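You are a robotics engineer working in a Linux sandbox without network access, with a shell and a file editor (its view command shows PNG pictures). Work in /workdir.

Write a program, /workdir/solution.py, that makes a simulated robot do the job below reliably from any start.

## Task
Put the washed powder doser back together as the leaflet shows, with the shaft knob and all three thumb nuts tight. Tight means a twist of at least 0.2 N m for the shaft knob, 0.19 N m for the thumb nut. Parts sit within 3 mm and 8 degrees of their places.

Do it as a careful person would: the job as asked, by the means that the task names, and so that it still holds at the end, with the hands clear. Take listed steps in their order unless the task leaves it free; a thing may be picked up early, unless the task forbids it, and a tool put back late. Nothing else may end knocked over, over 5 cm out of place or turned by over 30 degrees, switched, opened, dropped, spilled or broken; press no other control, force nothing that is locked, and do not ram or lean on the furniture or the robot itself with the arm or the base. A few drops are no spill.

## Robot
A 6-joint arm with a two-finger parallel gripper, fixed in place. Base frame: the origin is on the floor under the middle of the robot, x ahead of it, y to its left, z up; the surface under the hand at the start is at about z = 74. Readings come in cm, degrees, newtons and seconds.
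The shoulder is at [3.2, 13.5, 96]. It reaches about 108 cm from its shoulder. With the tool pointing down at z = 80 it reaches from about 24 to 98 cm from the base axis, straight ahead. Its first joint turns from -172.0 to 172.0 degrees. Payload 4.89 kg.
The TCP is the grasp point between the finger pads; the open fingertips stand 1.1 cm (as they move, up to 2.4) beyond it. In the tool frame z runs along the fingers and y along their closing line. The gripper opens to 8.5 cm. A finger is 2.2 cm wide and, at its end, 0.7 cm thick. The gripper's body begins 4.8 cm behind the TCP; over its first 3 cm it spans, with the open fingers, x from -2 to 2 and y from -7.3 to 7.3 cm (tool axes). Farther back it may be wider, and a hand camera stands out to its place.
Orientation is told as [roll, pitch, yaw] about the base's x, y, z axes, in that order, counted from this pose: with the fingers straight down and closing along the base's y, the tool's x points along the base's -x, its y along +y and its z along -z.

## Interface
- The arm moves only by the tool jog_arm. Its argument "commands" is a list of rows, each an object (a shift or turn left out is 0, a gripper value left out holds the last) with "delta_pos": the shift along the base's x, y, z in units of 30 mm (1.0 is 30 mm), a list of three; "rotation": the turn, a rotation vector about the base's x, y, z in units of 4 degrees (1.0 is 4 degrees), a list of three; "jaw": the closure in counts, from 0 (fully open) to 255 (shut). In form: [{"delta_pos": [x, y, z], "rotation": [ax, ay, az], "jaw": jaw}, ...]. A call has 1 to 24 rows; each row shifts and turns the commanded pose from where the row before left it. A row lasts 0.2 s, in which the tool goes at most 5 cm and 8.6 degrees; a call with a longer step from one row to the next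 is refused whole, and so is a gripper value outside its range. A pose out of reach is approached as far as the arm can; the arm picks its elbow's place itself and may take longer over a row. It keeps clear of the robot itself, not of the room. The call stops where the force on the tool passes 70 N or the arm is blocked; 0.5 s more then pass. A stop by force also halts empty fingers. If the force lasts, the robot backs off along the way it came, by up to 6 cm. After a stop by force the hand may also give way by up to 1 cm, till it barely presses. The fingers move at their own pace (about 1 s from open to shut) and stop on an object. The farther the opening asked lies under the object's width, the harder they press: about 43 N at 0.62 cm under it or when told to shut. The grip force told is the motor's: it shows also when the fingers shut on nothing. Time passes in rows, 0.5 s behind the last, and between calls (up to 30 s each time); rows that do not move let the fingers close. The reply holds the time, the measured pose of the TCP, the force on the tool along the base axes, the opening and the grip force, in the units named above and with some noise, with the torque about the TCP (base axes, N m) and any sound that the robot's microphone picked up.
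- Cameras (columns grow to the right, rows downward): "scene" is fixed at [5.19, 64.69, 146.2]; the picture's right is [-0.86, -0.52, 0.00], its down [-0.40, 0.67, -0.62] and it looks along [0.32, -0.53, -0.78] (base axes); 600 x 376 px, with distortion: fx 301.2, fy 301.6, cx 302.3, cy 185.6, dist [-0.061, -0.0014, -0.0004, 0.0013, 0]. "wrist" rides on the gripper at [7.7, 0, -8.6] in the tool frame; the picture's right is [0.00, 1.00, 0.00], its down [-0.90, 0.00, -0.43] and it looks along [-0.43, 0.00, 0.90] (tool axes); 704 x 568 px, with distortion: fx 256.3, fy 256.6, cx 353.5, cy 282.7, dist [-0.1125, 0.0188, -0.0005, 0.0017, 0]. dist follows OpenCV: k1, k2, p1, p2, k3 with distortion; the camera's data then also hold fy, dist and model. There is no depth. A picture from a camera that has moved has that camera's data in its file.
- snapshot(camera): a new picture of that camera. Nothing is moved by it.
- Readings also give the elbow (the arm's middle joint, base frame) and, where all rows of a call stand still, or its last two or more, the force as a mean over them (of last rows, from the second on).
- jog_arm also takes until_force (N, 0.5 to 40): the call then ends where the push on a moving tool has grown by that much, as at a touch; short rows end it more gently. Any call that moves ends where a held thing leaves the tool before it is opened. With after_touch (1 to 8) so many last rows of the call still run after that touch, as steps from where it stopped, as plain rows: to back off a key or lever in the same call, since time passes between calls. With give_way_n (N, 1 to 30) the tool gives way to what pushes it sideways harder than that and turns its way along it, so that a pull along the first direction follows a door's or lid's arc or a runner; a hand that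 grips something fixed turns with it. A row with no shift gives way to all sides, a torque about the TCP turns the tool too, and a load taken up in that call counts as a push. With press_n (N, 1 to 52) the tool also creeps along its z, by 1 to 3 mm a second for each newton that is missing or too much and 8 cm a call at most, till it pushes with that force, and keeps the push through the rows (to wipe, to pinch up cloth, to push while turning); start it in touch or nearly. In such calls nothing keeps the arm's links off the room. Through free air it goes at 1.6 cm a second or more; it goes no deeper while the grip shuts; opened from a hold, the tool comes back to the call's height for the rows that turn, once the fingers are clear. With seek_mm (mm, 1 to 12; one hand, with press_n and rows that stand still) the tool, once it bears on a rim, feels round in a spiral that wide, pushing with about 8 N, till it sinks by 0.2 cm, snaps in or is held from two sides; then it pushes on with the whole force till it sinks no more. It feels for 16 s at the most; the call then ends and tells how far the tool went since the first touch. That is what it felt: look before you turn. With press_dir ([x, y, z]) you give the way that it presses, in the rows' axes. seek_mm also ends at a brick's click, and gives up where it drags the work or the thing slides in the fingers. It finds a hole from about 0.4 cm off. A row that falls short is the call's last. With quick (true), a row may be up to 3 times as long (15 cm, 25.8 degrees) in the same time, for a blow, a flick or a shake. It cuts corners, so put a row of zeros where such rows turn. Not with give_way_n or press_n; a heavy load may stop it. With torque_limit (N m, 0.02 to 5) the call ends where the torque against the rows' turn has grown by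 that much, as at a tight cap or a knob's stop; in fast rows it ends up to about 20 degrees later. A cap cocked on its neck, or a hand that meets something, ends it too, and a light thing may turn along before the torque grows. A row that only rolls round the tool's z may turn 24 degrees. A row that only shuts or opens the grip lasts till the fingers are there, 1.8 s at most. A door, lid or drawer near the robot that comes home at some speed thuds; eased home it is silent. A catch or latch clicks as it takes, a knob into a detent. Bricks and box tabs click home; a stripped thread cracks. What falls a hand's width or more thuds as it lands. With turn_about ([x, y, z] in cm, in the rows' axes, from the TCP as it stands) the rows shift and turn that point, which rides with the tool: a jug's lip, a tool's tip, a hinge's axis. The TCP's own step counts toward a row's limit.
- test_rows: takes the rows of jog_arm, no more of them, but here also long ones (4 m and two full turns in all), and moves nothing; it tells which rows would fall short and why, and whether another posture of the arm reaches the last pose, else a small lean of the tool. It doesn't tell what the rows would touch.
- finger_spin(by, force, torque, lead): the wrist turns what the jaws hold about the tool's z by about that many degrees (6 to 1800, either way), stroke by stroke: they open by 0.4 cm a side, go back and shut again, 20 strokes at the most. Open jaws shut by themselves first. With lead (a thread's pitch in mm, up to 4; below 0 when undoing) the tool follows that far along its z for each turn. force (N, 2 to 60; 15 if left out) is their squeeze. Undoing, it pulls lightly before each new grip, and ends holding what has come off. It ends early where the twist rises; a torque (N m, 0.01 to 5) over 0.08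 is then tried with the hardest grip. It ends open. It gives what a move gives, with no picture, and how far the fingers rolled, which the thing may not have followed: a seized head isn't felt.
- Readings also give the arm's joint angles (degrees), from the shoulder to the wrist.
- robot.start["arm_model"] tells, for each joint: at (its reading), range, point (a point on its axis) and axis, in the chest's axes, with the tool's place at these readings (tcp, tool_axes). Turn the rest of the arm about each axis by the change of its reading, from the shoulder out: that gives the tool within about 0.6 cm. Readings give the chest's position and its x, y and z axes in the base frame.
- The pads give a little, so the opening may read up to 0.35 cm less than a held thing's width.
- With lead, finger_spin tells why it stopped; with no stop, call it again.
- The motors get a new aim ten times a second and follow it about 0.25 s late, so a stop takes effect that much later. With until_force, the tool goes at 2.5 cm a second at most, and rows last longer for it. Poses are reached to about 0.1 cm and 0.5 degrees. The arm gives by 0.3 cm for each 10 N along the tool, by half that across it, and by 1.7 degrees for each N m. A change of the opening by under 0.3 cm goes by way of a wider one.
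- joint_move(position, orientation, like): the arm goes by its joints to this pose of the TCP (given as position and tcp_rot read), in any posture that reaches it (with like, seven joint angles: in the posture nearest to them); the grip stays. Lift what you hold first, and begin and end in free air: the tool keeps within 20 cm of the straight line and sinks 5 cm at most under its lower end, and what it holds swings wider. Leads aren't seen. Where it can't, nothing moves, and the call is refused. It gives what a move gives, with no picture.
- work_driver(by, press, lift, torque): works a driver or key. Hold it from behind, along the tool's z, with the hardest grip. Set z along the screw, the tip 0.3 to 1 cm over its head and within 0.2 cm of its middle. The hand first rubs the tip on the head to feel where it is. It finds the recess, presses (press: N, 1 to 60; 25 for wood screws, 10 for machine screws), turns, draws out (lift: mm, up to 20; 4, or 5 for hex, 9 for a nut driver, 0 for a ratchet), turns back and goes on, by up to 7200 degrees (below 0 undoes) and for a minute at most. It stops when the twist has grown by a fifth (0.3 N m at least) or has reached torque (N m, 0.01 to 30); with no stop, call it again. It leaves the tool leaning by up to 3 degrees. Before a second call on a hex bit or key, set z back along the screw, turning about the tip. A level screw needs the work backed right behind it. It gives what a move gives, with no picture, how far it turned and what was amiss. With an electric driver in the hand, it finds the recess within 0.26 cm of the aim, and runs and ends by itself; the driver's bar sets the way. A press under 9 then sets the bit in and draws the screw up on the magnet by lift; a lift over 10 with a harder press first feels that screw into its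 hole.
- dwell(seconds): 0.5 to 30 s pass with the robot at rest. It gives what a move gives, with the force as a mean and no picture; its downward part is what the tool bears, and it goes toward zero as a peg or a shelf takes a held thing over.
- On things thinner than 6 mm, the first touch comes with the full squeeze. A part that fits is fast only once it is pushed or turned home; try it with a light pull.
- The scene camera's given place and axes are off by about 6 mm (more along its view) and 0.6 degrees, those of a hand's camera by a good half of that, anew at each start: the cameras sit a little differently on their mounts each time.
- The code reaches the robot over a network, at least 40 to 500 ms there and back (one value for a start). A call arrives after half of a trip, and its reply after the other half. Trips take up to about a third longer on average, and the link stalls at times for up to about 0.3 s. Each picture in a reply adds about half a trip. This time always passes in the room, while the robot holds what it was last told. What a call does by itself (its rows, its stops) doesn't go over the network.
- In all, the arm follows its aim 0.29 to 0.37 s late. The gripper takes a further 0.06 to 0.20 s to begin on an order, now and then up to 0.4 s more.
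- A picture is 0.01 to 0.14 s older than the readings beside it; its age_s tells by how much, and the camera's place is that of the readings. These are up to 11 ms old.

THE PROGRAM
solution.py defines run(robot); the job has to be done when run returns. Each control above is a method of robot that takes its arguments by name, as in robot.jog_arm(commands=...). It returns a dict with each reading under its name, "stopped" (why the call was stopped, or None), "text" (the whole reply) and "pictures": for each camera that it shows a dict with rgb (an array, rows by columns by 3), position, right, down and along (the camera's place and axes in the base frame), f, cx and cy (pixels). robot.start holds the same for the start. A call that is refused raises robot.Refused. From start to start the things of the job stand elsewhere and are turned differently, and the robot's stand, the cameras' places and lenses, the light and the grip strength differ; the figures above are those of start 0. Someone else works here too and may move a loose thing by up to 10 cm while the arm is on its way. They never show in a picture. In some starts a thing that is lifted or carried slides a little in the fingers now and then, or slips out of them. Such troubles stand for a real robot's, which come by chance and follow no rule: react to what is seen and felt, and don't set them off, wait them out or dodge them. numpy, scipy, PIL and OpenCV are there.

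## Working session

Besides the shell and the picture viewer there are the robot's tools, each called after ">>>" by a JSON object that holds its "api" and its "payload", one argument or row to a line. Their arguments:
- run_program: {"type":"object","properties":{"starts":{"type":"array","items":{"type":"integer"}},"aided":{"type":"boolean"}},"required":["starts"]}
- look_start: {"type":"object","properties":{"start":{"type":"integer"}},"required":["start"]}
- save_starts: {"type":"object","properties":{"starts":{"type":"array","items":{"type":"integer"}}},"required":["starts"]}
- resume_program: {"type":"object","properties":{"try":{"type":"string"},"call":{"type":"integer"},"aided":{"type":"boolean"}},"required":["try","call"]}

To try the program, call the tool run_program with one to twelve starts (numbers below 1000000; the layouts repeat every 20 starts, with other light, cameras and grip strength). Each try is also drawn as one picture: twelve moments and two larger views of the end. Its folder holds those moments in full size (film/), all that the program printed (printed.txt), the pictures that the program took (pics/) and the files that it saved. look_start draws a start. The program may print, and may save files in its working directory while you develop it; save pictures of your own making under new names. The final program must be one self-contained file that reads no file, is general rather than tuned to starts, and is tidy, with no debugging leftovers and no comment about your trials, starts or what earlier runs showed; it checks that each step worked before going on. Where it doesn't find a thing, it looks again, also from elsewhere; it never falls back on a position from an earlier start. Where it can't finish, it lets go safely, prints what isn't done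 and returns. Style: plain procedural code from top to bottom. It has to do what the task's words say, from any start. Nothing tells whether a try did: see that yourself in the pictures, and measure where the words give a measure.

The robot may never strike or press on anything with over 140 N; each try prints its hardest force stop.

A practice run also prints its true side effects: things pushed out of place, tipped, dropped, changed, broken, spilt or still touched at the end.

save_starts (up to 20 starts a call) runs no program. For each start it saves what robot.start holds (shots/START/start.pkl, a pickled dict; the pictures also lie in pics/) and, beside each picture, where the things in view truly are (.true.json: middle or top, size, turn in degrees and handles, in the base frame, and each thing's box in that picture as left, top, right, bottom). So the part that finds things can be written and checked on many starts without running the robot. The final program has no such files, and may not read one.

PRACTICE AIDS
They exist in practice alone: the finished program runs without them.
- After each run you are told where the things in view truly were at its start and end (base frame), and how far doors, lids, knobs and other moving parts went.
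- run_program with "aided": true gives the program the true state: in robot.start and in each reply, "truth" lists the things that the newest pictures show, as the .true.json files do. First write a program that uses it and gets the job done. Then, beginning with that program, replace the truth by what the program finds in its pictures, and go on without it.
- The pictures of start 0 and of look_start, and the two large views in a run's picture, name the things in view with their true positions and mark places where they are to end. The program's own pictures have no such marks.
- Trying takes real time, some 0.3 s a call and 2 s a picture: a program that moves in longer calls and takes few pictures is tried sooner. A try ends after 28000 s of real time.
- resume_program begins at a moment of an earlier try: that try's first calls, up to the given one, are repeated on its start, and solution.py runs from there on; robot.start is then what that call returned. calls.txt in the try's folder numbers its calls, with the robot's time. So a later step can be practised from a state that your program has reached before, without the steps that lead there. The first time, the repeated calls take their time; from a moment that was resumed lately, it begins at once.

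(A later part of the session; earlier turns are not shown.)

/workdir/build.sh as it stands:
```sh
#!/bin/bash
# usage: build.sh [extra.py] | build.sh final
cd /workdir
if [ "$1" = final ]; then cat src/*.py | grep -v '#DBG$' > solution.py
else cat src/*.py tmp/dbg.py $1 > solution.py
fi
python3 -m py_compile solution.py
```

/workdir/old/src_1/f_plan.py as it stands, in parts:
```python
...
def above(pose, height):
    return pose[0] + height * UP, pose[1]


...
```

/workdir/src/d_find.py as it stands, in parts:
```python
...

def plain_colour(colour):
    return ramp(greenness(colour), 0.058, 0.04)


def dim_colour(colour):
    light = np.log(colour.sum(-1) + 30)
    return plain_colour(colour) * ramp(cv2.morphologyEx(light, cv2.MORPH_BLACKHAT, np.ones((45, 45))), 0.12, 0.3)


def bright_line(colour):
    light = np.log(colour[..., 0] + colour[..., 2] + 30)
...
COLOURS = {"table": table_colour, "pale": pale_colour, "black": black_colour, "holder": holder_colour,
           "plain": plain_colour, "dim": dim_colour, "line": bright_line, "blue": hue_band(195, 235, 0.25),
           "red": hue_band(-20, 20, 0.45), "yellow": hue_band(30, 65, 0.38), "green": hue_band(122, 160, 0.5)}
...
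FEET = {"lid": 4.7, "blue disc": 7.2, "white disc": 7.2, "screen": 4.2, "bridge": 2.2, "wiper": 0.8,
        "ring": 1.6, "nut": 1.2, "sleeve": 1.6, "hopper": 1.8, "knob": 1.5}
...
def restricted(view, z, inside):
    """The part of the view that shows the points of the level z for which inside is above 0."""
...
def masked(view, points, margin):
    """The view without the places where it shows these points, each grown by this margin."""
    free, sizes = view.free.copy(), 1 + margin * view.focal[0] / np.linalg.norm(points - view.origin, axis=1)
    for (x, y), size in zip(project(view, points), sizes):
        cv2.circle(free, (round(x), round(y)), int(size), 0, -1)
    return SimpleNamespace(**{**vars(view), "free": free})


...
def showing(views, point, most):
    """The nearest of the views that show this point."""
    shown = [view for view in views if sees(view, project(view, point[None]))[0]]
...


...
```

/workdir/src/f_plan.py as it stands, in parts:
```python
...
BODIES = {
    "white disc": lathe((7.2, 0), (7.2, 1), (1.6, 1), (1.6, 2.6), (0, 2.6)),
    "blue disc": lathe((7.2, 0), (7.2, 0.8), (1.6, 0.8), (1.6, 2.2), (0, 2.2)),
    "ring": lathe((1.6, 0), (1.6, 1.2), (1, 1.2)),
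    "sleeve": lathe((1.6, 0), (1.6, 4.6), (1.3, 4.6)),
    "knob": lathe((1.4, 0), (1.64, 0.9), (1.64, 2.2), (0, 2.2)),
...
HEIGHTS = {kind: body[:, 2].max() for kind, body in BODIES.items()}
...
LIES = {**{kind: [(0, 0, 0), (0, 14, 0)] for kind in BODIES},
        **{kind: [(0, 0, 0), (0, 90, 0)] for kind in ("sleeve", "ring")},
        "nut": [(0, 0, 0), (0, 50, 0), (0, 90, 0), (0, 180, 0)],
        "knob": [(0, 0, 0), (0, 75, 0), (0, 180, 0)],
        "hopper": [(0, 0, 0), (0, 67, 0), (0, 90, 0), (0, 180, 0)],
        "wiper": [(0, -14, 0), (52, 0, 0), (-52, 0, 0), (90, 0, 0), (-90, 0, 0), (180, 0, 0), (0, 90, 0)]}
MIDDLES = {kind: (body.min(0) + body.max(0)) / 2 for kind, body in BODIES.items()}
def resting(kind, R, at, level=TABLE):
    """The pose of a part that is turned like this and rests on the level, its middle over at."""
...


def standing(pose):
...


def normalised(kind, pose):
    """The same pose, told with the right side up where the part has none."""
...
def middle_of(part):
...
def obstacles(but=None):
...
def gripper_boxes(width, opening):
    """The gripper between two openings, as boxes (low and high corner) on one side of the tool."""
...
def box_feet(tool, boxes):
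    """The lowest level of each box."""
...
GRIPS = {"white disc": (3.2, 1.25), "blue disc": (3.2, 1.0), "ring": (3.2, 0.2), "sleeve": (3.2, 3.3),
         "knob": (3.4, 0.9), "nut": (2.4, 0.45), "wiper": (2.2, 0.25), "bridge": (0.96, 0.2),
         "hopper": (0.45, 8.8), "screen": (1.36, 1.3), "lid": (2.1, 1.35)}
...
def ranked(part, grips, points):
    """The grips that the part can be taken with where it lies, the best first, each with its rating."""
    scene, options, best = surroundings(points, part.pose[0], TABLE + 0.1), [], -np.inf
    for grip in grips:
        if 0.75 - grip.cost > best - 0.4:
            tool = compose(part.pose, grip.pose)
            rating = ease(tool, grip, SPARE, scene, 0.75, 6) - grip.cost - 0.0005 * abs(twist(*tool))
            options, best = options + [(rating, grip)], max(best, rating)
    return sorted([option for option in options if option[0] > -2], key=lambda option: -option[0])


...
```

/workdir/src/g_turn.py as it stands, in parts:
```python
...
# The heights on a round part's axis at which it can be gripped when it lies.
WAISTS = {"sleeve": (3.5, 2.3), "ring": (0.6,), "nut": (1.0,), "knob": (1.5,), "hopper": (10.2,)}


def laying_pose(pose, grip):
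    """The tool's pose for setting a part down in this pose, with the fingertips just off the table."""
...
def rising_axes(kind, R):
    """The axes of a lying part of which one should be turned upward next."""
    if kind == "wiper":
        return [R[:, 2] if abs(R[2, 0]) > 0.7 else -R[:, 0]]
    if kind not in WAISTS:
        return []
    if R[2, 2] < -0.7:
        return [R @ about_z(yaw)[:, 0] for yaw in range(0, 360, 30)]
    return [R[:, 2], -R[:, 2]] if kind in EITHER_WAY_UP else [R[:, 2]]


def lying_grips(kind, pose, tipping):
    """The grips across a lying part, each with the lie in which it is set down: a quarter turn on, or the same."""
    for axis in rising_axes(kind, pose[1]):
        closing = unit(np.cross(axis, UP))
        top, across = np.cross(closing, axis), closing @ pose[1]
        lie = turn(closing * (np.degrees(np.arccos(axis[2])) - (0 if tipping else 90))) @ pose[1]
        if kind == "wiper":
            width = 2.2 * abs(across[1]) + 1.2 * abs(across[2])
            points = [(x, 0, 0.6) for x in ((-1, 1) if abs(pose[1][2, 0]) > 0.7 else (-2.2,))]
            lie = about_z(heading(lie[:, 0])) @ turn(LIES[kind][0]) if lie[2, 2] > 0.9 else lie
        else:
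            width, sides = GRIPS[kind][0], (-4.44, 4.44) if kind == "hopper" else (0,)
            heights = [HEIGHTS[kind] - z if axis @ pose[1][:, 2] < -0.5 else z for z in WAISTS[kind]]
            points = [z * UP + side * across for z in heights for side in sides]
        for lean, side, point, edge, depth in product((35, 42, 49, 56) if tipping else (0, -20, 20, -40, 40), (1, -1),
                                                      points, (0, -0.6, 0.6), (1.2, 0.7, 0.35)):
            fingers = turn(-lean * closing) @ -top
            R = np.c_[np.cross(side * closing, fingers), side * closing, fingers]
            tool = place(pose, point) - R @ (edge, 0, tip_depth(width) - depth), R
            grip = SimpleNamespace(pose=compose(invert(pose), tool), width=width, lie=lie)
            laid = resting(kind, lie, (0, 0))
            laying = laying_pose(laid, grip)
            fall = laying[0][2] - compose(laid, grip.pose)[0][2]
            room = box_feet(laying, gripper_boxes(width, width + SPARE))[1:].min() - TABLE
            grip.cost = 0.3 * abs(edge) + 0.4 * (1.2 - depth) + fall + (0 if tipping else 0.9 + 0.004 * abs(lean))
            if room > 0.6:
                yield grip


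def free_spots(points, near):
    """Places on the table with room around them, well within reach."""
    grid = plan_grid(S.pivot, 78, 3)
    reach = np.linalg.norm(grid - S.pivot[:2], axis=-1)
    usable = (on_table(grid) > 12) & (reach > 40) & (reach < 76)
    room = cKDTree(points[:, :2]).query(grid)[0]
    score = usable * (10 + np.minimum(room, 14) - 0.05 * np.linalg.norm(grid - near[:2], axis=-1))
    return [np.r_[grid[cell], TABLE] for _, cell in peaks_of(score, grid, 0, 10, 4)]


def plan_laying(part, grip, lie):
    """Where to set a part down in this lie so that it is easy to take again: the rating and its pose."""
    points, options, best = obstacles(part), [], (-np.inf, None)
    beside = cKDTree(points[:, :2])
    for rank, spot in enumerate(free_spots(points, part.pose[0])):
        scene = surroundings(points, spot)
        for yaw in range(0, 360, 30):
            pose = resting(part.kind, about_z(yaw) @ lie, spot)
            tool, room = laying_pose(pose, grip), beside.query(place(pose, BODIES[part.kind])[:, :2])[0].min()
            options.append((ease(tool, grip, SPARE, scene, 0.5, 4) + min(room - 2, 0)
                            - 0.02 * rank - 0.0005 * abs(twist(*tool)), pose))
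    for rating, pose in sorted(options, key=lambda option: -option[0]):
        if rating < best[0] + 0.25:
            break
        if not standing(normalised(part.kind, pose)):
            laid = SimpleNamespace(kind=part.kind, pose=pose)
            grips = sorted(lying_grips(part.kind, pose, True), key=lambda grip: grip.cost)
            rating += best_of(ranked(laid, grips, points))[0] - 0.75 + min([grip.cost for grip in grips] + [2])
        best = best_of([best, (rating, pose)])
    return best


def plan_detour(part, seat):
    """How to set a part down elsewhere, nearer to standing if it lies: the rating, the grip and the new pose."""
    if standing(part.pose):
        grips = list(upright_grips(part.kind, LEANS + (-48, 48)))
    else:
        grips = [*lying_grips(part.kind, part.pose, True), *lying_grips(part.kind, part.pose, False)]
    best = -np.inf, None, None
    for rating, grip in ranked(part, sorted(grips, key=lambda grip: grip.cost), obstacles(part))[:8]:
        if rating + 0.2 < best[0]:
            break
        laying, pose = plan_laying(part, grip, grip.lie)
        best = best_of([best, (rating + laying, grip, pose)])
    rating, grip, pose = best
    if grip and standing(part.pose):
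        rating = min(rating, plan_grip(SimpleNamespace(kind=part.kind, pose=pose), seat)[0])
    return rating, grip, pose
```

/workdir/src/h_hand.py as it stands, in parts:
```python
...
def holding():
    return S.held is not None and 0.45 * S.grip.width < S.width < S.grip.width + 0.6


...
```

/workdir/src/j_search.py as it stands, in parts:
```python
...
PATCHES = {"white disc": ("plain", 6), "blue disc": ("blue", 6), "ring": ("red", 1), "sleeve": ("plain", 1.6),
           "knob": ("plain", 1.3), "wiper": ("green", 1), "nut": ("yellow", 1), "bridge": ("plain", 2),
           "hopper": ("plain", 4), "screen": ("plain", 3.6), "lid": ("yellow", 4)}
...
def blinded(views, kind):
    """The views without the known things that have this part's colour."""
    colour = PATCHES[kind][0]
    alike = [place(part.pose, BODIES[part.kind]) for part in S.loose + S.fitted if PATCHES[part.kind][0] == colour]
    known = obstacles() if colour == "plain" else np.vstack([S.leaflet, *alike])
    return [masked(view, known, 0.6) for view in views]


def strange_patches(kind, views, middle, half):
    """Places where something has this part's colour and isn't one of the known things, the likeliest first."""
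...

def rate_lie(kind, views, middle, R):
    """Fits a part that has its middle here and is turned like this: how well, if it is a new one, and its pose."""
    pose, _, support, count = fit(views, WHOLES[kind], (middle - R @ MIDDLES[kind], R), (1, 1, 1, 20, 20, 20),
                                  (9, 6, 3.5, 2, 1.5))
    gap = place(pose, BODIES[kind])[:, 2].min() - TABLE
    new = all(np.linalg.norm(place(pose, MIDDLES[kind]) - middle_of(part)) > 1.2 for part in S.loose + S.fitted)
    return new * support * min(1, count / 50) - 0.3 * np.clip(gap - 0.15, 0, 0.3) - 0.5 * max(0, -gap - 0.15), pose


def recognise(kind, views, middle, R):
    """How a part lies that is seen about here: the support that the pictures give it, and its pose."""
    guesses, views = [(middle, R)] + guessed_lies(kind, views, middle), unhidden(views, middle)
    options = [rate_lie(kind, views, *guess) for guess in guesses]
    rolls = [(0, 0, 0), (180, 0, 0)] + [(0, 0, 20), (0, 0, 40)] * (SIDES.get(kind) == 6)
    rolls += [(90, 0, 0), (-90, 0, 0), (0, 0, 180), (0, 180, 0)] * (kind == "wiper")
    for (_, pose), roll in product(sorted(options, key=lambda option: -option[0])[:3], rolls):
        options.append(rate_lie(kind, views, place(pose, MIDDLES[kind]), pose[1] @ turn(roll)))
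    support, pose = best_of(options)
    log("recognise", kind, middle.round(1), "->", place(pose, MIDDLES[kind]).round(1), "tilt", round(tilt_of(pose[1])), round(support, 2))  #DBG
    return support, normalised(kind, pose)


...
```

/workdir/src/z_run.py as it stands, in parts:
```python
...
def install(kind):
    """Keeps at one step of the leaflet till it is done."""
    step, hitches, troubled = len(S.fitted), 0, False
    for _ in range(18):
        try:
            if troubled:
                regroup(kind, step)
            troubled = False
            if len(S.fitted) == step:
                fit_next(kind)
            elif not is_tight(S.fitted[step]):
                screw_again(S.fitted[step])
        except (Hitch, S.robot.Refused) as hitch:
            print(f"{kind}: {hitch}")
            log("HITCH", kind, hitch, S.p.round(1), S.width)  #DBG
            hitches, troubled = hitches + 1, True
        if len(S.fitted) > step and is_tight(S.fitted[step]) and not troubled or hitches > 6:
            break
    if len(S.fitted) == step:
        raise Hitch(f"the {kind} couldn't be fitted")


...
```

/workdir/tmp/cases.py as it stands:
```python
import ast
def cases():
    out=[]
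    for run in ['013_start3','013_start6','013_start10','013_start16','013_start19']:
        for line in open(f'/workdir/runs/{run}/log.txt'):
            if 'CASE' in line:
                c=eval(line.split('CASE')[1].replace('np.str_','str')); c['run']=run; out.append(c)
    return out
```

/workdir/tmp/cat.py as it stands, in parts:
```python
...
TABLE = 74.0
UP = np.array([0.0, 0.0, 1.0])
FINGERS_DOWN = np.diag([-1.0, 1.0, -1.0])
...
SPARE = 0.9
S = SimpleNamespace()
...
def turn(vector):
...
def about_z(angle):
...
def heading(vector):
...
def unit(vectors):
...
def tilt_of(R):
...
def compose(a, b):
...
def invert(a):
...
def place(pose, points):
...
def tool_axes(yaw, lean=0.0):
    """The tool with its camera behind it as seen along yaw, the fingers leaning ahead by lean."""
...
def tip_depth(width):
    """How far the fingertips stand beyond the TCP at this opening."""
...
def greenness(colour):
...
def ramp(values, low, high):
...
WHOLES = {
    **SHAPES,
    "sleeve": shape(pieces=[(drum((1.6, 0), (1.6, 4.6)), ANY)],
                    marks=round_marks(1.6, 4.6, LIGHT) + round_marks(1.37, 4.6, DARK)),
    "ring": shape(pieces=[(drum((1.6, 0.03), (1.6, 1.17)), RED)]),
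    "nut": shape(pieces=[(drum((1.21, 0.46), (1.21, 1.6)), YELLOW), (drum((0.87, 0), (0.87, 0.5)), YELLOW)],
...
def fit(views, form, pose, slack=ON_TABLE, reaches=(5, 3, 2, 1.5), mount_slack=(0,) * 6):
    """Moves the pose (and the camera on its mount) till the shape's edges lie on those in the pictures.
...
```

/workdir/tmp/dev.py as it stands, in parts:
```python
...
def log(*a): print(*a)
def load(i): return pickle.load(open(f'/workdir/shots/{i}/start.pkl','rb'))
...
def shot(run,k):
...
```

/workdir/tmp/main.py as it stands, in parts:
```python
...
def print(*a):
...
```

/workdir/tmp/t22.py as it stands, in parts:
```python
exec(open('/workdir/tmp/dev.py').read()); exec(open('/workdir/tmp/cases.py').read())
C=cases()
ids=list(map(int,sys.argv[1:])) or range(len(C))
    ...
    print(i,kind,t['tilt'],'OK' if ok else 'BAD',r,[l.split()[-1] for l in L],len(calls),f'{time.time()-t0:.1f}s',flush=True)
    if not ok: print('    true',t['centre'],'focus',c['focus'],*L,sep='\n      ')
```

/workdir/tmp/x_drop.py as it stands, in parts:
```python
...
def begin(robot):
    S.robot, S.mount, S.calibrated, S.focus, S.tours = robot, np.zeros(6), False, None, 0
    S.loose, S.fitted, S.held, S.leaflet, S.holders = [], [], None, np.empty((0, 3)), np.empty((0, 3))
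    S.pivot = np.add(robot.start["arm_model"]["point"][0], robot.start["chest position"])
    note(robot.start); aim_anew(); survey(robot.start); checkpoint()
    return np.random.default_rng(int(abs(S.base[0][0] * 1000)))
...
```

View /workdir/tmp/v.png

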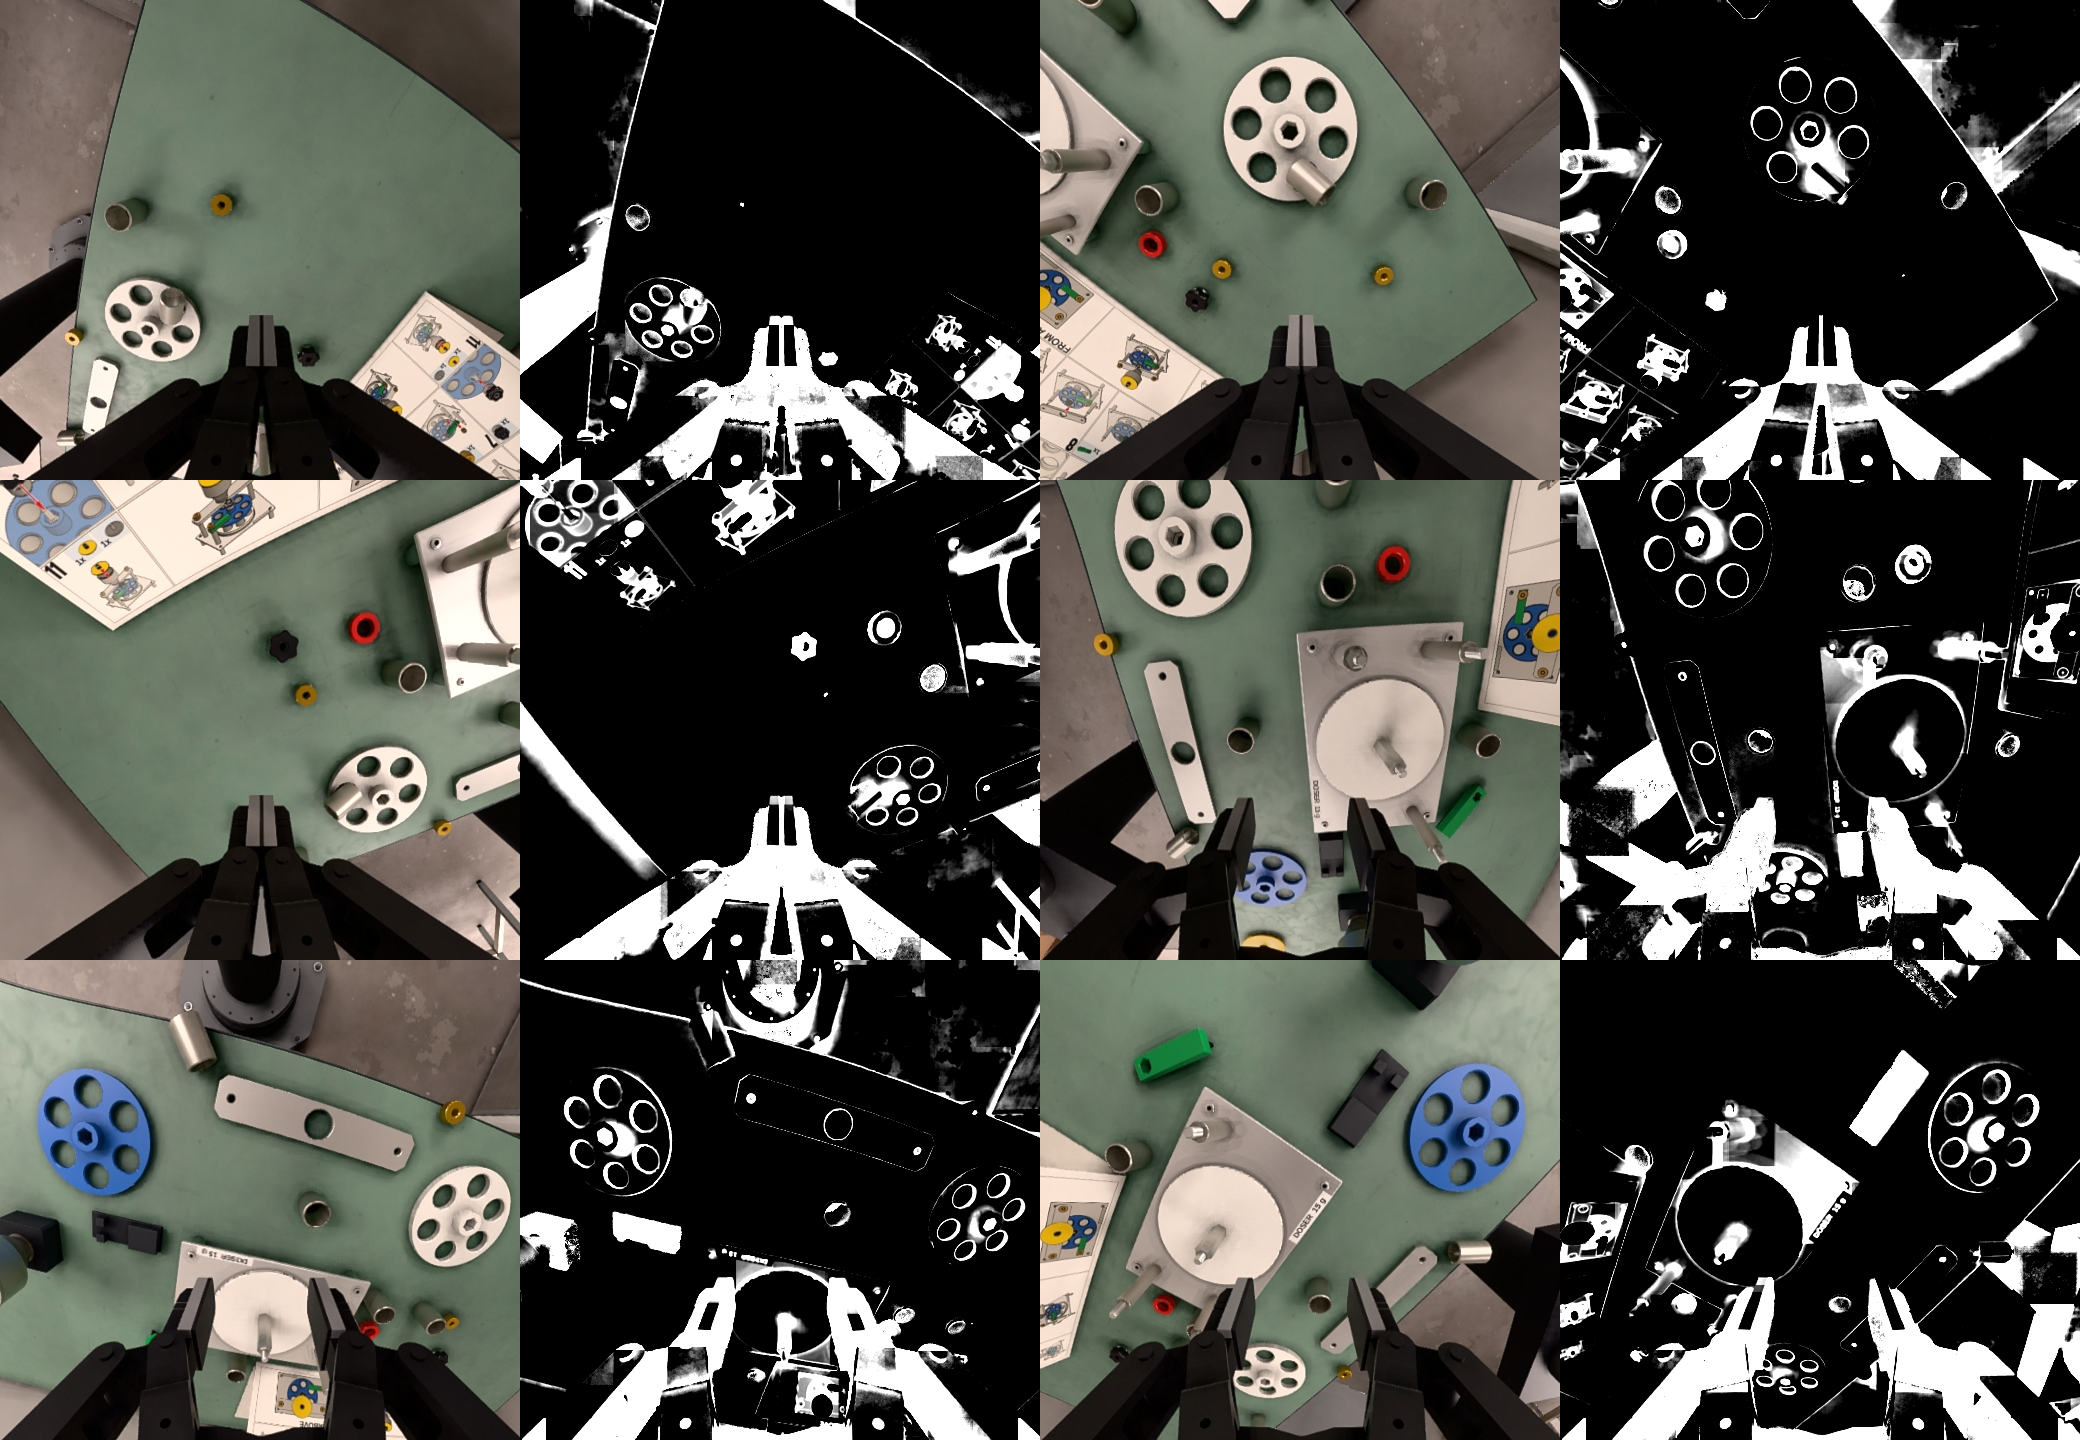

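```bash
cd /workdir; python3 - <<'EOF'
def sub(f,a,b,n=1):
    s=open('src/'+f).read(); assert s.count(a)>=1,(f,a); open('src/'+f,'w').write(s.replace(a,b) if n==0 else s.replace(a,b,n))
sub('d_find.py','''def dim_colour(colour):
    light = np.log(colour.sum(-1) + 30)
    return plain_colour(colour) * ramp(cv2.morphologyEx(light, cv2.MORPH_BLACKHAT, np.ones((45, 45))), 0.12, 0.3)


''','')
sub('d_find.py','"dim": dim_colour, ','')
sub('d_find.py','''def plain_colour(colour):
    return ramp(greenness(colour), 0.058, 0.04)
''','''def plain_colour(colour):
    high, low = colour.max(-1), colour.min(-1)
    return ramp(greenness(colour), 0.058, 0.04) * ramp((high - low) / (high + 30), 0.45, 0.3)
''')
sub('j_search.py','''    """The views without the known things that have this part's colour."""
    colour = PATCHES[kind][0]
    alike = [place(part.pose, BODIES[part.kind]) for part in S.loose + S.fitted if PATCHES[part.kind][0] == colour]
    known = obstacles() if colour == "plain" else np.vstack([S.leaflet, *alike])
    return [masked(view, known, 0.6) for view in views]
''','''    """The views without the known things that have this part's colour, and without the room around the table."""
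    colour, radius = PATCHES[kind]
    alike = [place(part.pose, BODIES[part.kind]) for part in S.loose + S.fitted if PATCHES[part.kind][0] == colour]
    if colour == "plain":
        alike += [place(S.base, BODIES["doser"]), S.holders]
        views = [restricted(view, TABLE, on_table) for view in views]
    return [masked(view, np.vstack([S.leaflet, *alike]), 0.6) for view in views]
''')
sub('j_search.py','colour, radius = PATCHES[kind]\n    alike','colour = PATCHES[kind][0]\n    alike')
sub('j_search.py','''def rate_lie(kind, views, middle, R):
    """Fits a part that has its middle here and is turned like this: how well, if it is a new one, and its pose."""
    pose, _, support, count = fit(views, WHOLES[kind], (middle - R @ MIDDLES[kind], R), (1, 1, 1, 20, 20, 20),
                                  (9, 6, 3.5, 2, 1.5))
    gap = place(pose, BODIES[kind])[:, 2].min() - TABLE
    new = all(np.linalg.norm(place(pose, MIDDLES[kind]) - middle_of(part)) > 1.2 for part in S.loose + S.fitted)
    return new * support * min(1, count / 50) - 0.3 * np.clip(gap - 0.15, 0, 0.3) - 0.5 * max(0, -gap - 0.15), pose
''','''def rate_lie(kind, views, known, middle, R):
    """Fits a part that has its middle here and is turned like this: how likely it is there, and its pose.

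    A part rests on something, and it isn't inside the table or inside one of the known things.
    """
    pose, _, support, count = fit(views, WHOLES[kind], (middle - R @ MIDDLES[kind], R), (1, 1, 1, 20, 20, 20),
                                  (9, 6, 3.5, 2, 1.5))
    body = place(pose, BODIES[kind])
    gap, beside = body[:, 2].min() - TABLE, known.query(body, distance_upper_bound=2)[0]
    doubt = 0.3 * np.clip(gap - 0.15, 0, 0.3) + 0.5 * max(0, -gap - 0.15) + max(0, np.mean(beside < 0.3) - 0.15)
    return support * min(1, count / 50) - doubt - 0.2 * (min(gap, beside.min()) > 1), pose
''')
sub('j_search.py','''    options = [rate_lie(kind, views, *guess) for guess in guesses]''','''    known = cKDTree(obstacles())
    options = [rate_lie(kind, views, known, *guess) for guess in guesses]''')
sub('j_search.py','rate_lie(kind, views, place(pose','rate_lie(kind, views, known, place(pose')

s=open('src/g_turn.py').read()
a=s.index('def lying_grips'); b=s.index('def free_spots')
s=s[:a]+'''def tipping_holds(kind, R, axis, across):
    """Where a lying part may be held while this axis is turned up: the width, the points, and the fingers' leans."""
    if kind == "wiper":
        spots, raised = ((-1, 1), 0) if abs(R[2, 0]) > 0.7 else ((-2.2,), 0.4)
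        return 2.2 * abs(across[1]) + 1.2 * abs(across[2]), [(x, 0, 0.6) + raised * R[2] for x in spots], TIPPING_LEANS
    if kind == "hopper" and R[2, 2] < -0.7:
        return 3.2, [1.4 * UP], TIPPING_LEANS
    if kind == "hopper":
        return 0.7, [10.5 * UP + side * across for side in (-4.44, 4.44)], (56, 63, 70)
    heights = [HEIGHTS[kind] - z if axis @ R[:, 2] < -0.5 else z for z in WAISTS[kind]]
    return GRIPS[kind][0], [z * UP for z in heights], TIPPING_LEANS


def tipping_grips(kind, pose):
    """The grips across a lying part with which it can be set down a quarter turn nearer to standing."""
    for axis in rising_axes(kind, pose[1]):
        closing = unit(np.cross(axis, UP))
        lie = turn(closing * np.degrees(np.arccos(axis[2]))) @ pose[1]
        if kind == "wiper" and lie[2, 2] > 0.9:
            lie = about_z(heading(lie[:, 0])) @ turn(LIES[kind][0])
        width, points, leans = tipping_holds(kind, pose[1], axis, closing @ pose[1])
        for lean, side, point, edge, depth in product(leans, (1, -1), points, (0, -0.6, 0.6), (1.2, 0.7, 0.35)):
            fingers = turn(-lean * closing) @ np.cross(axis, closing)
            R = np.c_[np.cross(side * closing, fingers), side * closing, fingers]
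            tool = place(pose, point) - R @ (edge, 0, tip_depth(width) - depth), R
            grip = SimpleNamespace(pose=compose(invert(pose), tool), width=width, lie=lie)
            laid = resting(kind, lie, (0, 0))
            laying = laying_pose(laid, grip)
            fall = laying[0][2] - compose(laid, grip.pose)[0][2]
            grip.cost = 0.3 * abs(edge) + 0.4 * (1.2 - depth) + fall
            if box_feet(laying, gripper_boxes(width, width + SPARE))[1:].min() > TABLE + 0.6:
                yield grip


def rough_grips(kind, pose):
    """Grips across the whole of a lying part, good enough to bring it to a place with more room."""
    body, middle = place(pose, BODIES[kind]), place(pose, MIDDLES[kind])
    for yaw, lean, edge in product(range(0, 360, 15), (0, -20, 20, -40, 40, -55, 55), (0, -0.6, 0.6)):
        R = tool_axes(yaw, lean)
        local = (body - middle) @ R
        across = local[np.abs(local[:, 0] + edge) < 1.1, 1]
        width = np.ptp(across) if len(across) else np.inf
        if width < 7:
            tool = middle + R @ (-edge, (across.min() + across.max()) / 2, 0.5 - tip_depth(width)), R
            rise = max(0, body[:, 2].min() + 0.25 - box_feet(tool, gripper_boxes(width, width))[0])
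            cost = 0.9 + 0.004 * abs(lean) + 0.3 * abs(edge) + rise + 0.1 * (width - GRIPS[kind][0])
            if rise < 0.7:
                yield SimpleNamespace(pose=compose(invert(pose), above(tool, rise)), width=width, lie=pose[1], cost=cost)


'''+s[b:]
s=s.replace('lying_grips(part.kind, pose, True)','tipping_grips(part.kind, pose)').replace('[*lying_grips(part.kind, part.pose, True), *lying_grips(part.kind, part.pose, False)]','[*tipping_grips(part.kind, part.pose), *rough_grips(part.kind, part.pose)]')
s=s.replace('''WAISTS = {"sleeve": (3.5, 2.3), "ring": (0.6,), "nut": (1.0,), "knob": (1.5,), "hopper": (10.2,)}
''','''WAISTS = {"sleeve": (3.5, 2.3), "ring": (0.6,), "nut": (1.0,), "knob": (1.5,)}
TIPPING_LEANS = (35, 42, 49, 56)
''').replace('if kind not in WAISTS:','if kind not in (*WAISTS, "hopper"):')
open('src/g_turn.py','w').write(s)
sub('f_plan.py','''            options, best = options + [(rating, grip)], max(best, rating)''','''            rating -= 0.15 * min(S.hitches, 4) * S.dice.random()
            options, best = options + [(rating, grip)], max(best, rating)''')
sub('f_plan.py','''    """The grips that the part can be taken with where it lies, the best first, each with its rating."""''','''    """The grips that the part can be taken with where it lies, the best first, each with its rating.

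    After hitches chance has a say, so that the same grip isn't tried over and over.
    """''')
sub('z_run.py','step, hitches, troubled = len(S.fitted), 0, False','step, S.hitches, troubled = len(S.fitted), 0, False')
sub('z_run.py','hitches, troubled = hitches + 1, True','S.hitches, troubled = S.hitches + 1, True')
sub('z_run.py','or hitches > 6','or S.hitches > 6')
sub('z_run.py','''    S.pivot = np.add(''','''    S.hitches, S.dice = 0, np.random.default_rng(0)
    S.pivot = np.add(''')
EOF
sed -i 's/^S.rng=.*/S.dice=np.random.default_rng(0); S.hitches=0/' tmp/dev.py
sed -i 's/^    S.pivot = np.add/    S.hitches, S.dice = 0, np.random.default_rng(0)\n    S.pivot = np.add/' tmp/x_drop.py
cat > tmp/t31.py <<'EOF'
exec(open('/workdir/tmp/dev.py').read())
def st(run,n):
    vars(S).update(pickle.load(open(f'runs/{run}/state_{n}.pkl','rb')))
    if hasattr(S,'table'): S.outline=ConvexHull(S.table.points).equations; del S.table
for run,n,kind in [('015_start1',123,'nut'),('015_start1',189,'wiper'),('015_start1',251,'sleeve'),('015_start1',467,'hopper'),('015_start5',143,'wiper'),('015_start5',235,'hopper'),('015_start16',217,'wiper'),('015_start16',99,'sleeve'),('015_start10',314,'hopper'),('015_start10',135,'wiper')]:
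    st(run,n); part=[p for p in S.loose if p.kind==kind and not standing(p.pose)][-1]
    s=f'{run} {kind} tilt {tilt_of(part.pose[1]):.0f}'
    for rep in range(3):
        t0=time.time(); r,g,pose=plan_detour(part,None)
        if g is None: s+=' NONE'; break
        s+=f' | r{r:.2f} c{g.cost:.2f} w{g.width:.1f} lean {tilt_of(compose(part.pose,g.pose)[1]@FINGERS_DOWN):.0f}->{tilt_of(compose(pose,g.pose)[1]@FINGERS_DOWN):.0f} tilt {tilt_of(pose[1]):.0f} {time.time()-t0:.1f}s'
        part.pose=normalised(kind,pose)
        if standing(part.pose): break
    print(s,flush=True)
st('015_start1',95); S.loose=S.loose[:-1]
vs=[shot('015_start1',k) for k in (18,19,20)]
print(strange_patches('sleeve',vs,np.array([50.6,-26.4,74]),40))
for p in strange_patches('sleeve',vs,np.array([50.6,-26.4,74]),40): recognise('sleeve',showing(vs,p,3),p,np.eye(3))
vs=[shot('015_start1',k) for k in (39,40,41)]; recognise('sleeve',vs,np.array([30.6,-55.4,76]),np.eye(3))
EOF
python3 tmp/t31.py
```

```text
015_start1 nut tilt 45 | r-0.67 c1.30 w2.6 lean 20->20 tilt 45 5.0s | r0.79 c0.39 w2.4 lean 10->55 tilt 0 0.7s
015_start1 wiper tilt 166 | r0.08 c0.92 w2.4 lean 0->0 tilt 166 2.5s | r0.95 c0.18 w2.3 lean 62->41 tilt 90 1.3s | r1.16 c0.00 w2.2 lean 35->69 tilt 14 1.0s
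015_start1 sleeve tilt 92 | r0.15 c1.05 w4.7 lean 0->0 tilt 92 8.3s | r1.20 c0.00 w3.2 lean 54->34 tilt 180 1.7s
015_start1 hopper tilt 93 NONE
015_start5 wiper tilt 179 | r-0.05 c0.92 w2.4 lean 0->0 tilt 179 82.6s | r0.81 c0.34 w2.2 lean 35->55 tilt 90 1.0s | r1.16 c0.00 w2.2 lean 35->69 tilt 14 0.7s
015_start5 hopper tilt 179 | r1.21 c0.00 w3.2 lean 34->55 tilt 90 4.5s | r1.23 c0.00 w0.7 lean 63->27 tilt 0 1.0s
015_start16 wiper tilt 179 | r-0.09 c0.90 w2.2 lean 0->0 tilt 179 160.6s | r0.86 c0.38 w2.2 lean 42->48 tilt 90 1.6s | r1.24 c0.00 w2.2 lean 49->55 tilt 14 1.2s
015_start16 sleeve tilt 93 | r0.08 c1.07 w4.9 lean 0->0 tilt 93 5.8s | r1.16 c0.00 w3.2 lean 59->34 tilt 0 2.5s
015_start10 hopper tilt 66 | r1.22 c0.00 w0.7 lean 46->20 tilt 0 1.5s
015_start10 wiper tilt 90 | r1.00 c0.18 w1.2 lean 55->34 tilt 90 1.9s | r1.19 c0.00 w2.2 lean 35->69 tilt 14 1.1s
[array([ 29. , -20.8,  77.1]), array([ 12.2, -48.4,  77.1]), array([ 30.2, -54. ,  75.6]), array([ 13. , -54.4,  75.6]), array([ 31.4, -51.2,  77.1]), array([ 37. , -56. ,  75.6])]
recognise sleeve [ 29.  -20.8  77.1] -> [ 28.1 -20.9  75.8] tilt 87 0.86
recognise sleeve [ 12.2 -48.4  77.1] -> [ 12.1 -48.7  76.4] tilt 109 0.29
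recognise sleeve [ 30.2 -54.   75.6] -> [ 31.4 -53.8  76.6] tilt 64 0.32
recognise sleeve [ 13.  -54.4  75.6] -> [ 12.5 -54.3  76.5] tilt 64 0.46
recognise sleeve [ 31.4 -51.2  77.1] -> [ 32.4 -50.4  78.3] tilt 78 0.19
recognise sleeve [ 37.  -56.   75.6] -> [ 35.9 -54.7  75.5] tilt 93 0.16
recognise sleeve [ 30.6 -55.4  76. ] -> [ 31.2 -55.2  75.4] tilt 91 0.53
```

```bash
cd /workdir; python3 - <<'EOF'
def sub(f,a,b,n=1):
    s=open('src/'+f).read(); assert s.count(a)>=1,(f,a); open('src/'+f,'w').write(s.replace(a,b) if n==0 else s.replace(a,b,n))
sub('j_search.py','''    gap, beside = body[:, 2].min() - TABLE, known.query(body, distance_upper_bound=2)[0]
    doubt = 0.3 * np.clip(gap - 0.15, 0, 0.3) + 0.5 * max(0, -gap - 0.15) + max(0, np.mean(beside < 0.3) - 0.15)
    return support * min(1, count / 50) - doubt - 0.2 * (min(gap, beside.min()) > 1), pose
''','''    gap, beside = body[:, 2].min() - TABLE, known.query(body, distance_upper_bound=2)[0]
    crowded = min(FEET[kind], HEIGHTS[kind] / 2) - known.query(place(pose, MIDDLES[kind]))[0]
    afloat = 0.3 * np.clip(gap - 0.15, 0, 0.3) + 0.2 * (min(gap, beside.min()) > 1)
    sunk = 0.5 * max(0, -gap - 0.15) + max(0, np.mean(beside < 0.3) - 0.15) + 0.3 * ramp(crowded, 0.4, 0.9)
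    return support * min(1, count / 50) - afloat - sunk, pose
''')
sub('g_turn.py','''the width, the points, and the fingers' leans."""''','''the width and the points."""''')
sub('g_turn.py',' for x in spots], TIPPING_LEANS',' for x in spots]')
sub('g_turn.py','return 3.2, [1.4 * UP], TIPPING_LEANS','return 3.2, [1.4 * UP]')
sub('g_turn.py','return 0.7, [10.5 * UP + side * across for side in (-4.44, 4.44)], (56, 63, 70)','return 1.1, [10.6 * UP + side * across for side in (-4.25, 4.25)]')
sub('g_turn.py','[z * UP for z in heights], TIPPING_LEANS','[z * UP for z in heights]')
sub('g_turn.py','TIPPING_LEANS = (35, 42, 49, 56)\n','')
sub('g_turn.py','''        width, points, leans = tipping_holds(kind, pose[1], axis, closing @ pose[1])
''','''        width, points = tipping_holds(kind, pose[1], axis, closing @ pose[1])
        leans = (63, 56, 49, 42, 35) if kind == "hopper" else (35, 42, 49, 56)
''')
sub('g_turn.py','''            grip.cost = 0.3 * abs(edge) + 0.4 * (1.2 - depth) + fall
            if box_feet(laying, gripper_boxes(width, width + SPARE))[1:].min() > TABLE + 0.6:
''','''            grip.cost = 0.3 * abs(edge) + 0.4 * (1.2 - depth) + fall + 0.01 * (63 - lean) * (kind == "hopper")
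            boxes = gripper_boxes(width, width + SPARE)
            if box_feet(laying, boxes)[1:].min() > TABLE + 0.6 and box_feet(tool, boxes).min() > TABLE + 0.1:
''')
sub('h_hand.py','return S.held is not None and 0.45 * S.grip.width < S.width < S.grip.width + 0.6','return S.held is not None and 0.45 * min(S.grip.width, GRIPS[S.held.kind][0]) < S.width < S.grip.width + 0.6')
EOF
python3 tmp/t31.py; python3 tmp/t11.py 2 8 12 18 & python3 tmp/t22.py 0 3 5 8 11 14 17 20 23 26 29 32 35 38 41 44 | cut -c1-200; wait
```

```text
015_start1 nut tilt 45 | r-0.67 c1.30 w2.6 lean 20->20 tilt 45 4.4s | r0.79 c0.39 w2.4 lean 10->55 tilt 0 0.6s
015_start1 wiper tilt 166 | r0.08 c0.92 w2.4 lean 0->0 tilt 166 1.8s | r0.95 c0.18 w2.3 lean 62->41 tilt 90 0.9s | r1.16 c0.00 w2.2 lean 35->69 tilt 14 0.8s
015_start1 sleeve tilt 92 | r0.15 c1.05 w4.7 lean 0->0 tilt 92 5.2s | r1.20 c0.00 w3.2 lean 54->34 tilt 180 1.1s
015_start1 hopper tilt 93 | r0.78 c0.46 w1.1 lean 38->55 tilt 0 1.0s
015_start5 wiper tilt 179 | r0.29 c0.92 w2.4 lean 0->0 tilt 179 1.2s | r0.81 c0.34 w2.2 lean 35->55 tilt 90 0.9s | r1.16 c0.00 w2.2 lean 35->69 tilt 14 0.7s
015_start5 hopper tilt 179 | r1.09 c0.00 w3.2 lean 64->27 tilt 90 3.3s | r1.10 c0.14 w1.1 lean 49->41 tilt 0 1.3s
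015_start16 wiper tilt 179 | r0.23 c0.90 w2.2 lean 0->0 tilt 179 1.3s | r0.69 c0.38 w2.2 lean 35->55 tilt 90 1.1s | r1.17 c0.00 w2.2 lean 35->69 tilt 14 0.7s
015_start16 sleeve tilt 93 | r0.08 c1.07 w4.9 lean 0->0 tilt 93 3.5s | r1.16 c0.00 w3.2 lean 59->34 tilt 0 1.8s
015_start10 hopper tilt 66 | r1.22 c0.00 w1.1 lean 39->27 tilt 0 1.7s
015_start10 wiper tilt 90 | r1.00 c0.18 w1.2 lean 55->34 tilt 90 1.4s | r1.19 c0.00 w2.2 lean 35->69 tilt 14 1.1s
[array([ 29. , -20.8,  77.1]), array([ 12.2, -48.4,  77.1]), array([ 30.2, -54. ,  75.6]), array([ 13. , -54.4,  75.6]), array([ 31.4, -51.2,  77.1]), array([ 37. , -56. ,  75.6])]
recognise sleeve [ 29.  -20.8  77.1] -> [ 28.1 -20.9  75.8] tilt 87 0.86
recognise sleeve [ 12.2 -48.4  77.1] -> [ 12.5 -50.9  76.7] tilt 125 0.23
recognise sleeve [ 30.2 -54.   75.6] -> [ 29.3 -53.9  76.1] tilt 84 0.3
recognise sleeve [ 13.  -54.4  75.6] -> [ 12.5 -54.3  76.5] tilt 64 0.46
recognise sleeve [ 31.4 -51.2  77.1] -> [ 32.4 -50.4  78.3] tilt 78 0.19
recognise sleeve [ 37.  -56.   75.6] -> [ 38.5 -55.5  76.3] tilt 69 0.21
recognise sleeve [ 30.6 -55.4  76. ] -> [ 31.2 -55.2  75.5] tilt 90 0.42
0 sleeve 90 OK [(array([-0.07, -0.03,  0.02]), 89, True)] ['0.54', '0.33', '0.12', '0.36', '0.2', '0.28', '0.77'] 1 23.7s
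3 ring 0 OK [(array([-0.02, -0.01,  0.04]), 3, True)] ['0.75', '0.8'] 1 8.6s
5 sleeve 90 OK [(array([0.02, 0.02, 0.04]), 90, True), (array([31.97,  8.07, -0.09]), 88, True)] ['0.84', '0.84', '0.92', '0.84'] 2 21.9s
8 screen 3 OK [(array([ 0.01,  0.08, -0.2 ]), 0, False)] ['1.0', '1.0'] 1 11.4s
11 knob 180 OK [(array([ 0.02, -0.01, -0.04]), 179, True)] ['0.6', '0.45', '0.39', '0.39', '0.61', '0.39', '0.51', '-0.04', '0.41', '0.62', '0.23', '0.8'] 1 69.9s
14 sleeve 90 OK [(array([-0.04, -0.  ,  0.02]), 90, True), (array([-10.09,   4.52,   0.7 ]), 0, False)] ['0.85', '0.85', '0.91', '0.87'] 2 24.0s
17 hopper 0 OK [(array([-0.01, -0.03,  0.05]), 0, False)] ['0.87', '0.94'] 1 25.4s
20 sleeve 0 OK [(array([-0.02,  0.07,  0.  ]), 0, False)] ['0.86', '0.76'] 1 15.9s
23 ring 0 OK [(array([-0.05,  0.02,  0.  ]), 0, False)] ['0.9', '0.96'] 1 10.4s
26 hopper 67 OK [(array([ 0.06,  0.07, -0.06]), 67, True)] ['0.35', '0.23', '0.18', '0.2', '0.17', '0.84'] 1 59.7s
29 sleeve 90 BAD [] ['0.37', '0.36', '0.39', '0.29', '0.16', '0.35', '0.26', '0.41', '0.49'] 3 33.0s
    true
      [-92.4, 116.8, 1.6]
      focus
      [48.2, -12.0, 74.0]
      recognise sleeve [ 86.2 -52.   75.6] -> [ 87.  -52.   76.1] tilt 99 0.37
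      recognise sleeve [ 91.4 -20.   75.6] -> [ 91.5 -19.8  77.6] tilt 160 0.36
      recognise sleeve [ 78.2 -39.2  75.6] -> [ 78.3 -39.6  75.9] tilt 79 0.39
      recognise sleeve [ 84.2 -48.8  77.1] -> [ 84.1 -47.   77.5] tilt 102 0.29
      recognise sleeve [ 39.8 -47.2  75.6] -> [ 37.4 -48.2  77.2] tilt 72 0.16
      recognise sleeve [ 74.6 -33.6  77.1] -> [ 76.4 -34.8  76.9] tilt 131 0.35
      recognise sleeve [ 78.3 -39.6  75.9] -> [ 78.2 -39.3  75.8] tilt 81 0.26
      recognise sleeve [ 87.  -52.   76.1] -> [ 87.4 -51.9  76. ] tilt 83 0.41
      recognise sleeve [ 91.5 -19.8  77.6] -> [ 91.6 -20.   77.7] tilt 132 0.49
32 sleeve 0 OK [(array([-0.08, -0.02,  0.  ]), 0, False)] ['0.84', '0.85'] 1 14.2s
35 hopper 67 OK [(array([-0.1 , -0.04,  0.03]), 67, True)] ['0.3', '0.82', '0.74'] 1 26.3s
38 knob 0 OK [(array([-0.16, -0.13,  0.  ]), 0, False)] ['0.52', '0.36', '0.4', '0.73', '0.85'] 1 29.9s
41 sleeve 90 OK [(array([ 0.01,  0.01, -0.01]), 91, True)] ['0.0', '0.91', '0.92'] 1 15.3s
44 hopper 67 OK [(array([ 0.11, -0.  ,  0.07]), 66, True)] ['0.25', '0.79', '0.82'] 1 26.5sTraceback (most recent call last):
  File "/workdir/tmp/t11.py", line 13, in <module>
    d=best_of((*plan_detour(p,seat),p) for p in parts)
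  File "/workdir/tmp/cat.py", line 1018, in best_of
    return max(options, key=lambda option: option[0], default=(-np.inf, None))
  File "/workdir/tmp/t11.py", line 13, in <genexpr>
    d=best_of((*plan_detour(p,seat),p) for p in parts)
                ~~~~~~~~~~~^^^^^^^^
  File "/workdir/tmp/cat.py", line 1271, in plan_detour
    laying, pose = plan_laying(part, grip, grip.lie)
                   ~~~~~~~~~~~^^^^^^^^^^^^^^^^^^^^^^
  File "/workdir/tmp/cat.py", line 1243, in plan_laying
    for rank, spot in enumerate(free_spots(points, part.pose[0])):
                                ~~~~~~~~~~^^^^^^^^^^^^^^^^^^^^^^
  File "/workdir/tmp/cat.py", line 1233, in free_spots
    usable = (on_table(grid) > 12) & (reach > 40) & (reach < 76)
              ~~~~~~~~^^^^^^
  File "/workdir/tmp/cat.py", line 536, in on_table
    return -(points[..., :2] @ S.outline[:, :2].T + S.outline[:, 2]).max(-1)
                               ^^^^^^^^^
AttributeError: 'types.SimpleNamespace' object has no attribute 'outline'
```

```bash
cd /workdir; tail -12 tmp/dev.py; python3 - <<'EOF'
import pickle
print(pickle.load(open('/workdir/tmp/S2.pkl','rb')).keys())
EOF
sed -i 's/    if not ok: print/    if not ok or os.environ.get("V"): print/; s/^C=cases()/import os; C=cases()/' tmp/t22.py; V=1 python3 tmp/t22.py 11
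```

```text
        f=S.fixtures; hold=(np.abs(f[:,2]-TABLE-np.round(f[:,2]-TABLE))>.05); S.holders=f[hold]; S.leaflet=f[~hold]; del S.fixtures
    S.tours=0
_state=state
def state(run,k=-1):
    if hasattr(S,'table'): del S.table
    _state(run,k)
    if hasattr(S,'table'): S.outline=ConvexHull(S.table.points).equations
_up=upgrade
def upgrade():
    _up()
    if hasattr(S,'table'): S.outline=ConvexHull(S.table.points).equations
S.dice=np.random.default_rng(0); S.hitches=0
dict_keys(['mount', 'calibrated', 'pivot', 'base', 'loose', 'fitted', 'fixtures'])
11 knob 180 OK [(array([ 0.02, -0.01, -0.04]), 179, True)] ['0.6', '0.45', '0.39', '0.39', '0.61', '0.39', '0.51', '-0.04', '0.41', '0.62', '0.23', '0.8'] 1 65.5s
    true
      [78.2, -7.7, 75.1]
      focus
      [63.0, -18.2, 74.0]
      recognise knob [81.2 -4.9 75.1] -> [81.3 -4.9 75.6] tilt 74 0.6
      recognise knob [ 36.5 -51.4  75.1] -> [ 36.7 -51.7  75.8] tilt 91 0.45
      recognise knob [ 29.2 -11.4  75.1] -> [ 28.9 -10.5  75.9] tilt 89 0.39
      recognise knob [ 18.5 -20.7  75.1] -> [ 17.5 -22.2  75.9] tilt 71 0.39
      recognise knob [78.6 -7.8 75.1] -> [78.4 -7.6 75. ] tilt 166 0.61
      recognise knob [ 39.4 -35.   76.6] -> [ 39.7 -35.3  75.7] tilt 42 0.39
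      recognise knob [97.  -9.4 76.6] -> [98.7 -9.7 75.4] tilt 15 0.51
      recognise knob [ 47.4 -32.6  81.6] -> [ 48.5 -31.   83.5] tilt 70 -0.04
      recognise knob [ 31.  -25.   75.1] -> [ 30.4 -24.9  75.8] tilt 110 0.41
      recognise knob [80.6 -5.  75.1] -> [81.  -5.1 75.8] tilt 81 0.62
      recognise knob [81.  -5.1 75.8] -> [80.  -6.6 75.5] tilt 59 0.23
      recognise knob [80.  -6.6 75.5] -> [78.2 -7.7 75.1] tilt 179 0.8
```

```bash
cd /workdir; cat >> tmp/dev.py <<'EOF'
_up2=upgrade
def upgrade():
    _up2()
    if not hasattr(S,'table'): S.outline=ConvexHull(place(S.base,[(u,v,0) for u in (-32,38) for v in (-64,64)])[:,:2]).equations
EOF
python3 tmp/t11.py 2 8 & python3 tmp/t11.py 12 18; wait; ./build.sh
```

```text
start 2 | sleeve: r1.01 lean12 out0.0 seat0.0 2.3s | knob r-inf DETOUR 1.05 lean 24->24 to [-19.  29.   0.] tilt 0 c0.19 0.8s | bridge: r0.86 lean0 out1.5 seat0.0 1.3s | nut r-inf DETOUR 0.44 lean 48->48 to [-15.  25.   0.] tilt 0 c0.38 7.0s
start 12 | sleeve: r1.13 lean12 out0.0 seat0.0 1.9s | sleeve: r0.95 lean36 out0.0 seat0.0 0.8s | nut r-0.06 DETOUR 0.40 | nut: r-0.06 lean0 out0.8 seat0.0 8.1s
start 18 | ring: r0.20 lean12 out0.8 seat0.0 6.5s | sleeve: r1.12 lean12 out0.0 seat0.0 1.6s | sleeve: r0.99 lean12 out0.0 seat0.0 5.7s | wiper: r0.32 lean24 out0.8 seat0.0 0.6s | bridge: r0.85 lean12 out0.0 seat0.0 0.9s | nut: r1.18 lean0 out0.0 seat0.5 0.4s | nut r-inf DETOUR 1.04 lean 12->12 to [-13.  30.   0.] tilt 0 c0.10 4.0s | nut: r1.04 lean0 out0.0 seat4.5 7.0s | hopper: r1.06 lean24 out0.0 seat0.0 0.4s | screen: r1.15 lean12 out0.0 seat0.0 1.2s | lid: r1.09 lean12 out0.0 seat0.0 1.7s
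start 8 | sleeve: r1.02 lean12 out0.0 seat0.0 11.9s | wiper r-inf DETOUR 0.24 lean 0->0 to [-17.  25.   1.] tilt 86 c0.93 2.9s | wiper r-inf DETOUR 1.19 lean 45->41 to [-17.  24.   4.] tilt 90 c0.00 4.1s | wiper r-inf DETOUR 1.20 lean 35->69 to [-17.  24.   1.] tilt 14 c0.00 5.2s | bridge: r1.19 lean0 out3.8 seat0.0 0.8s
```

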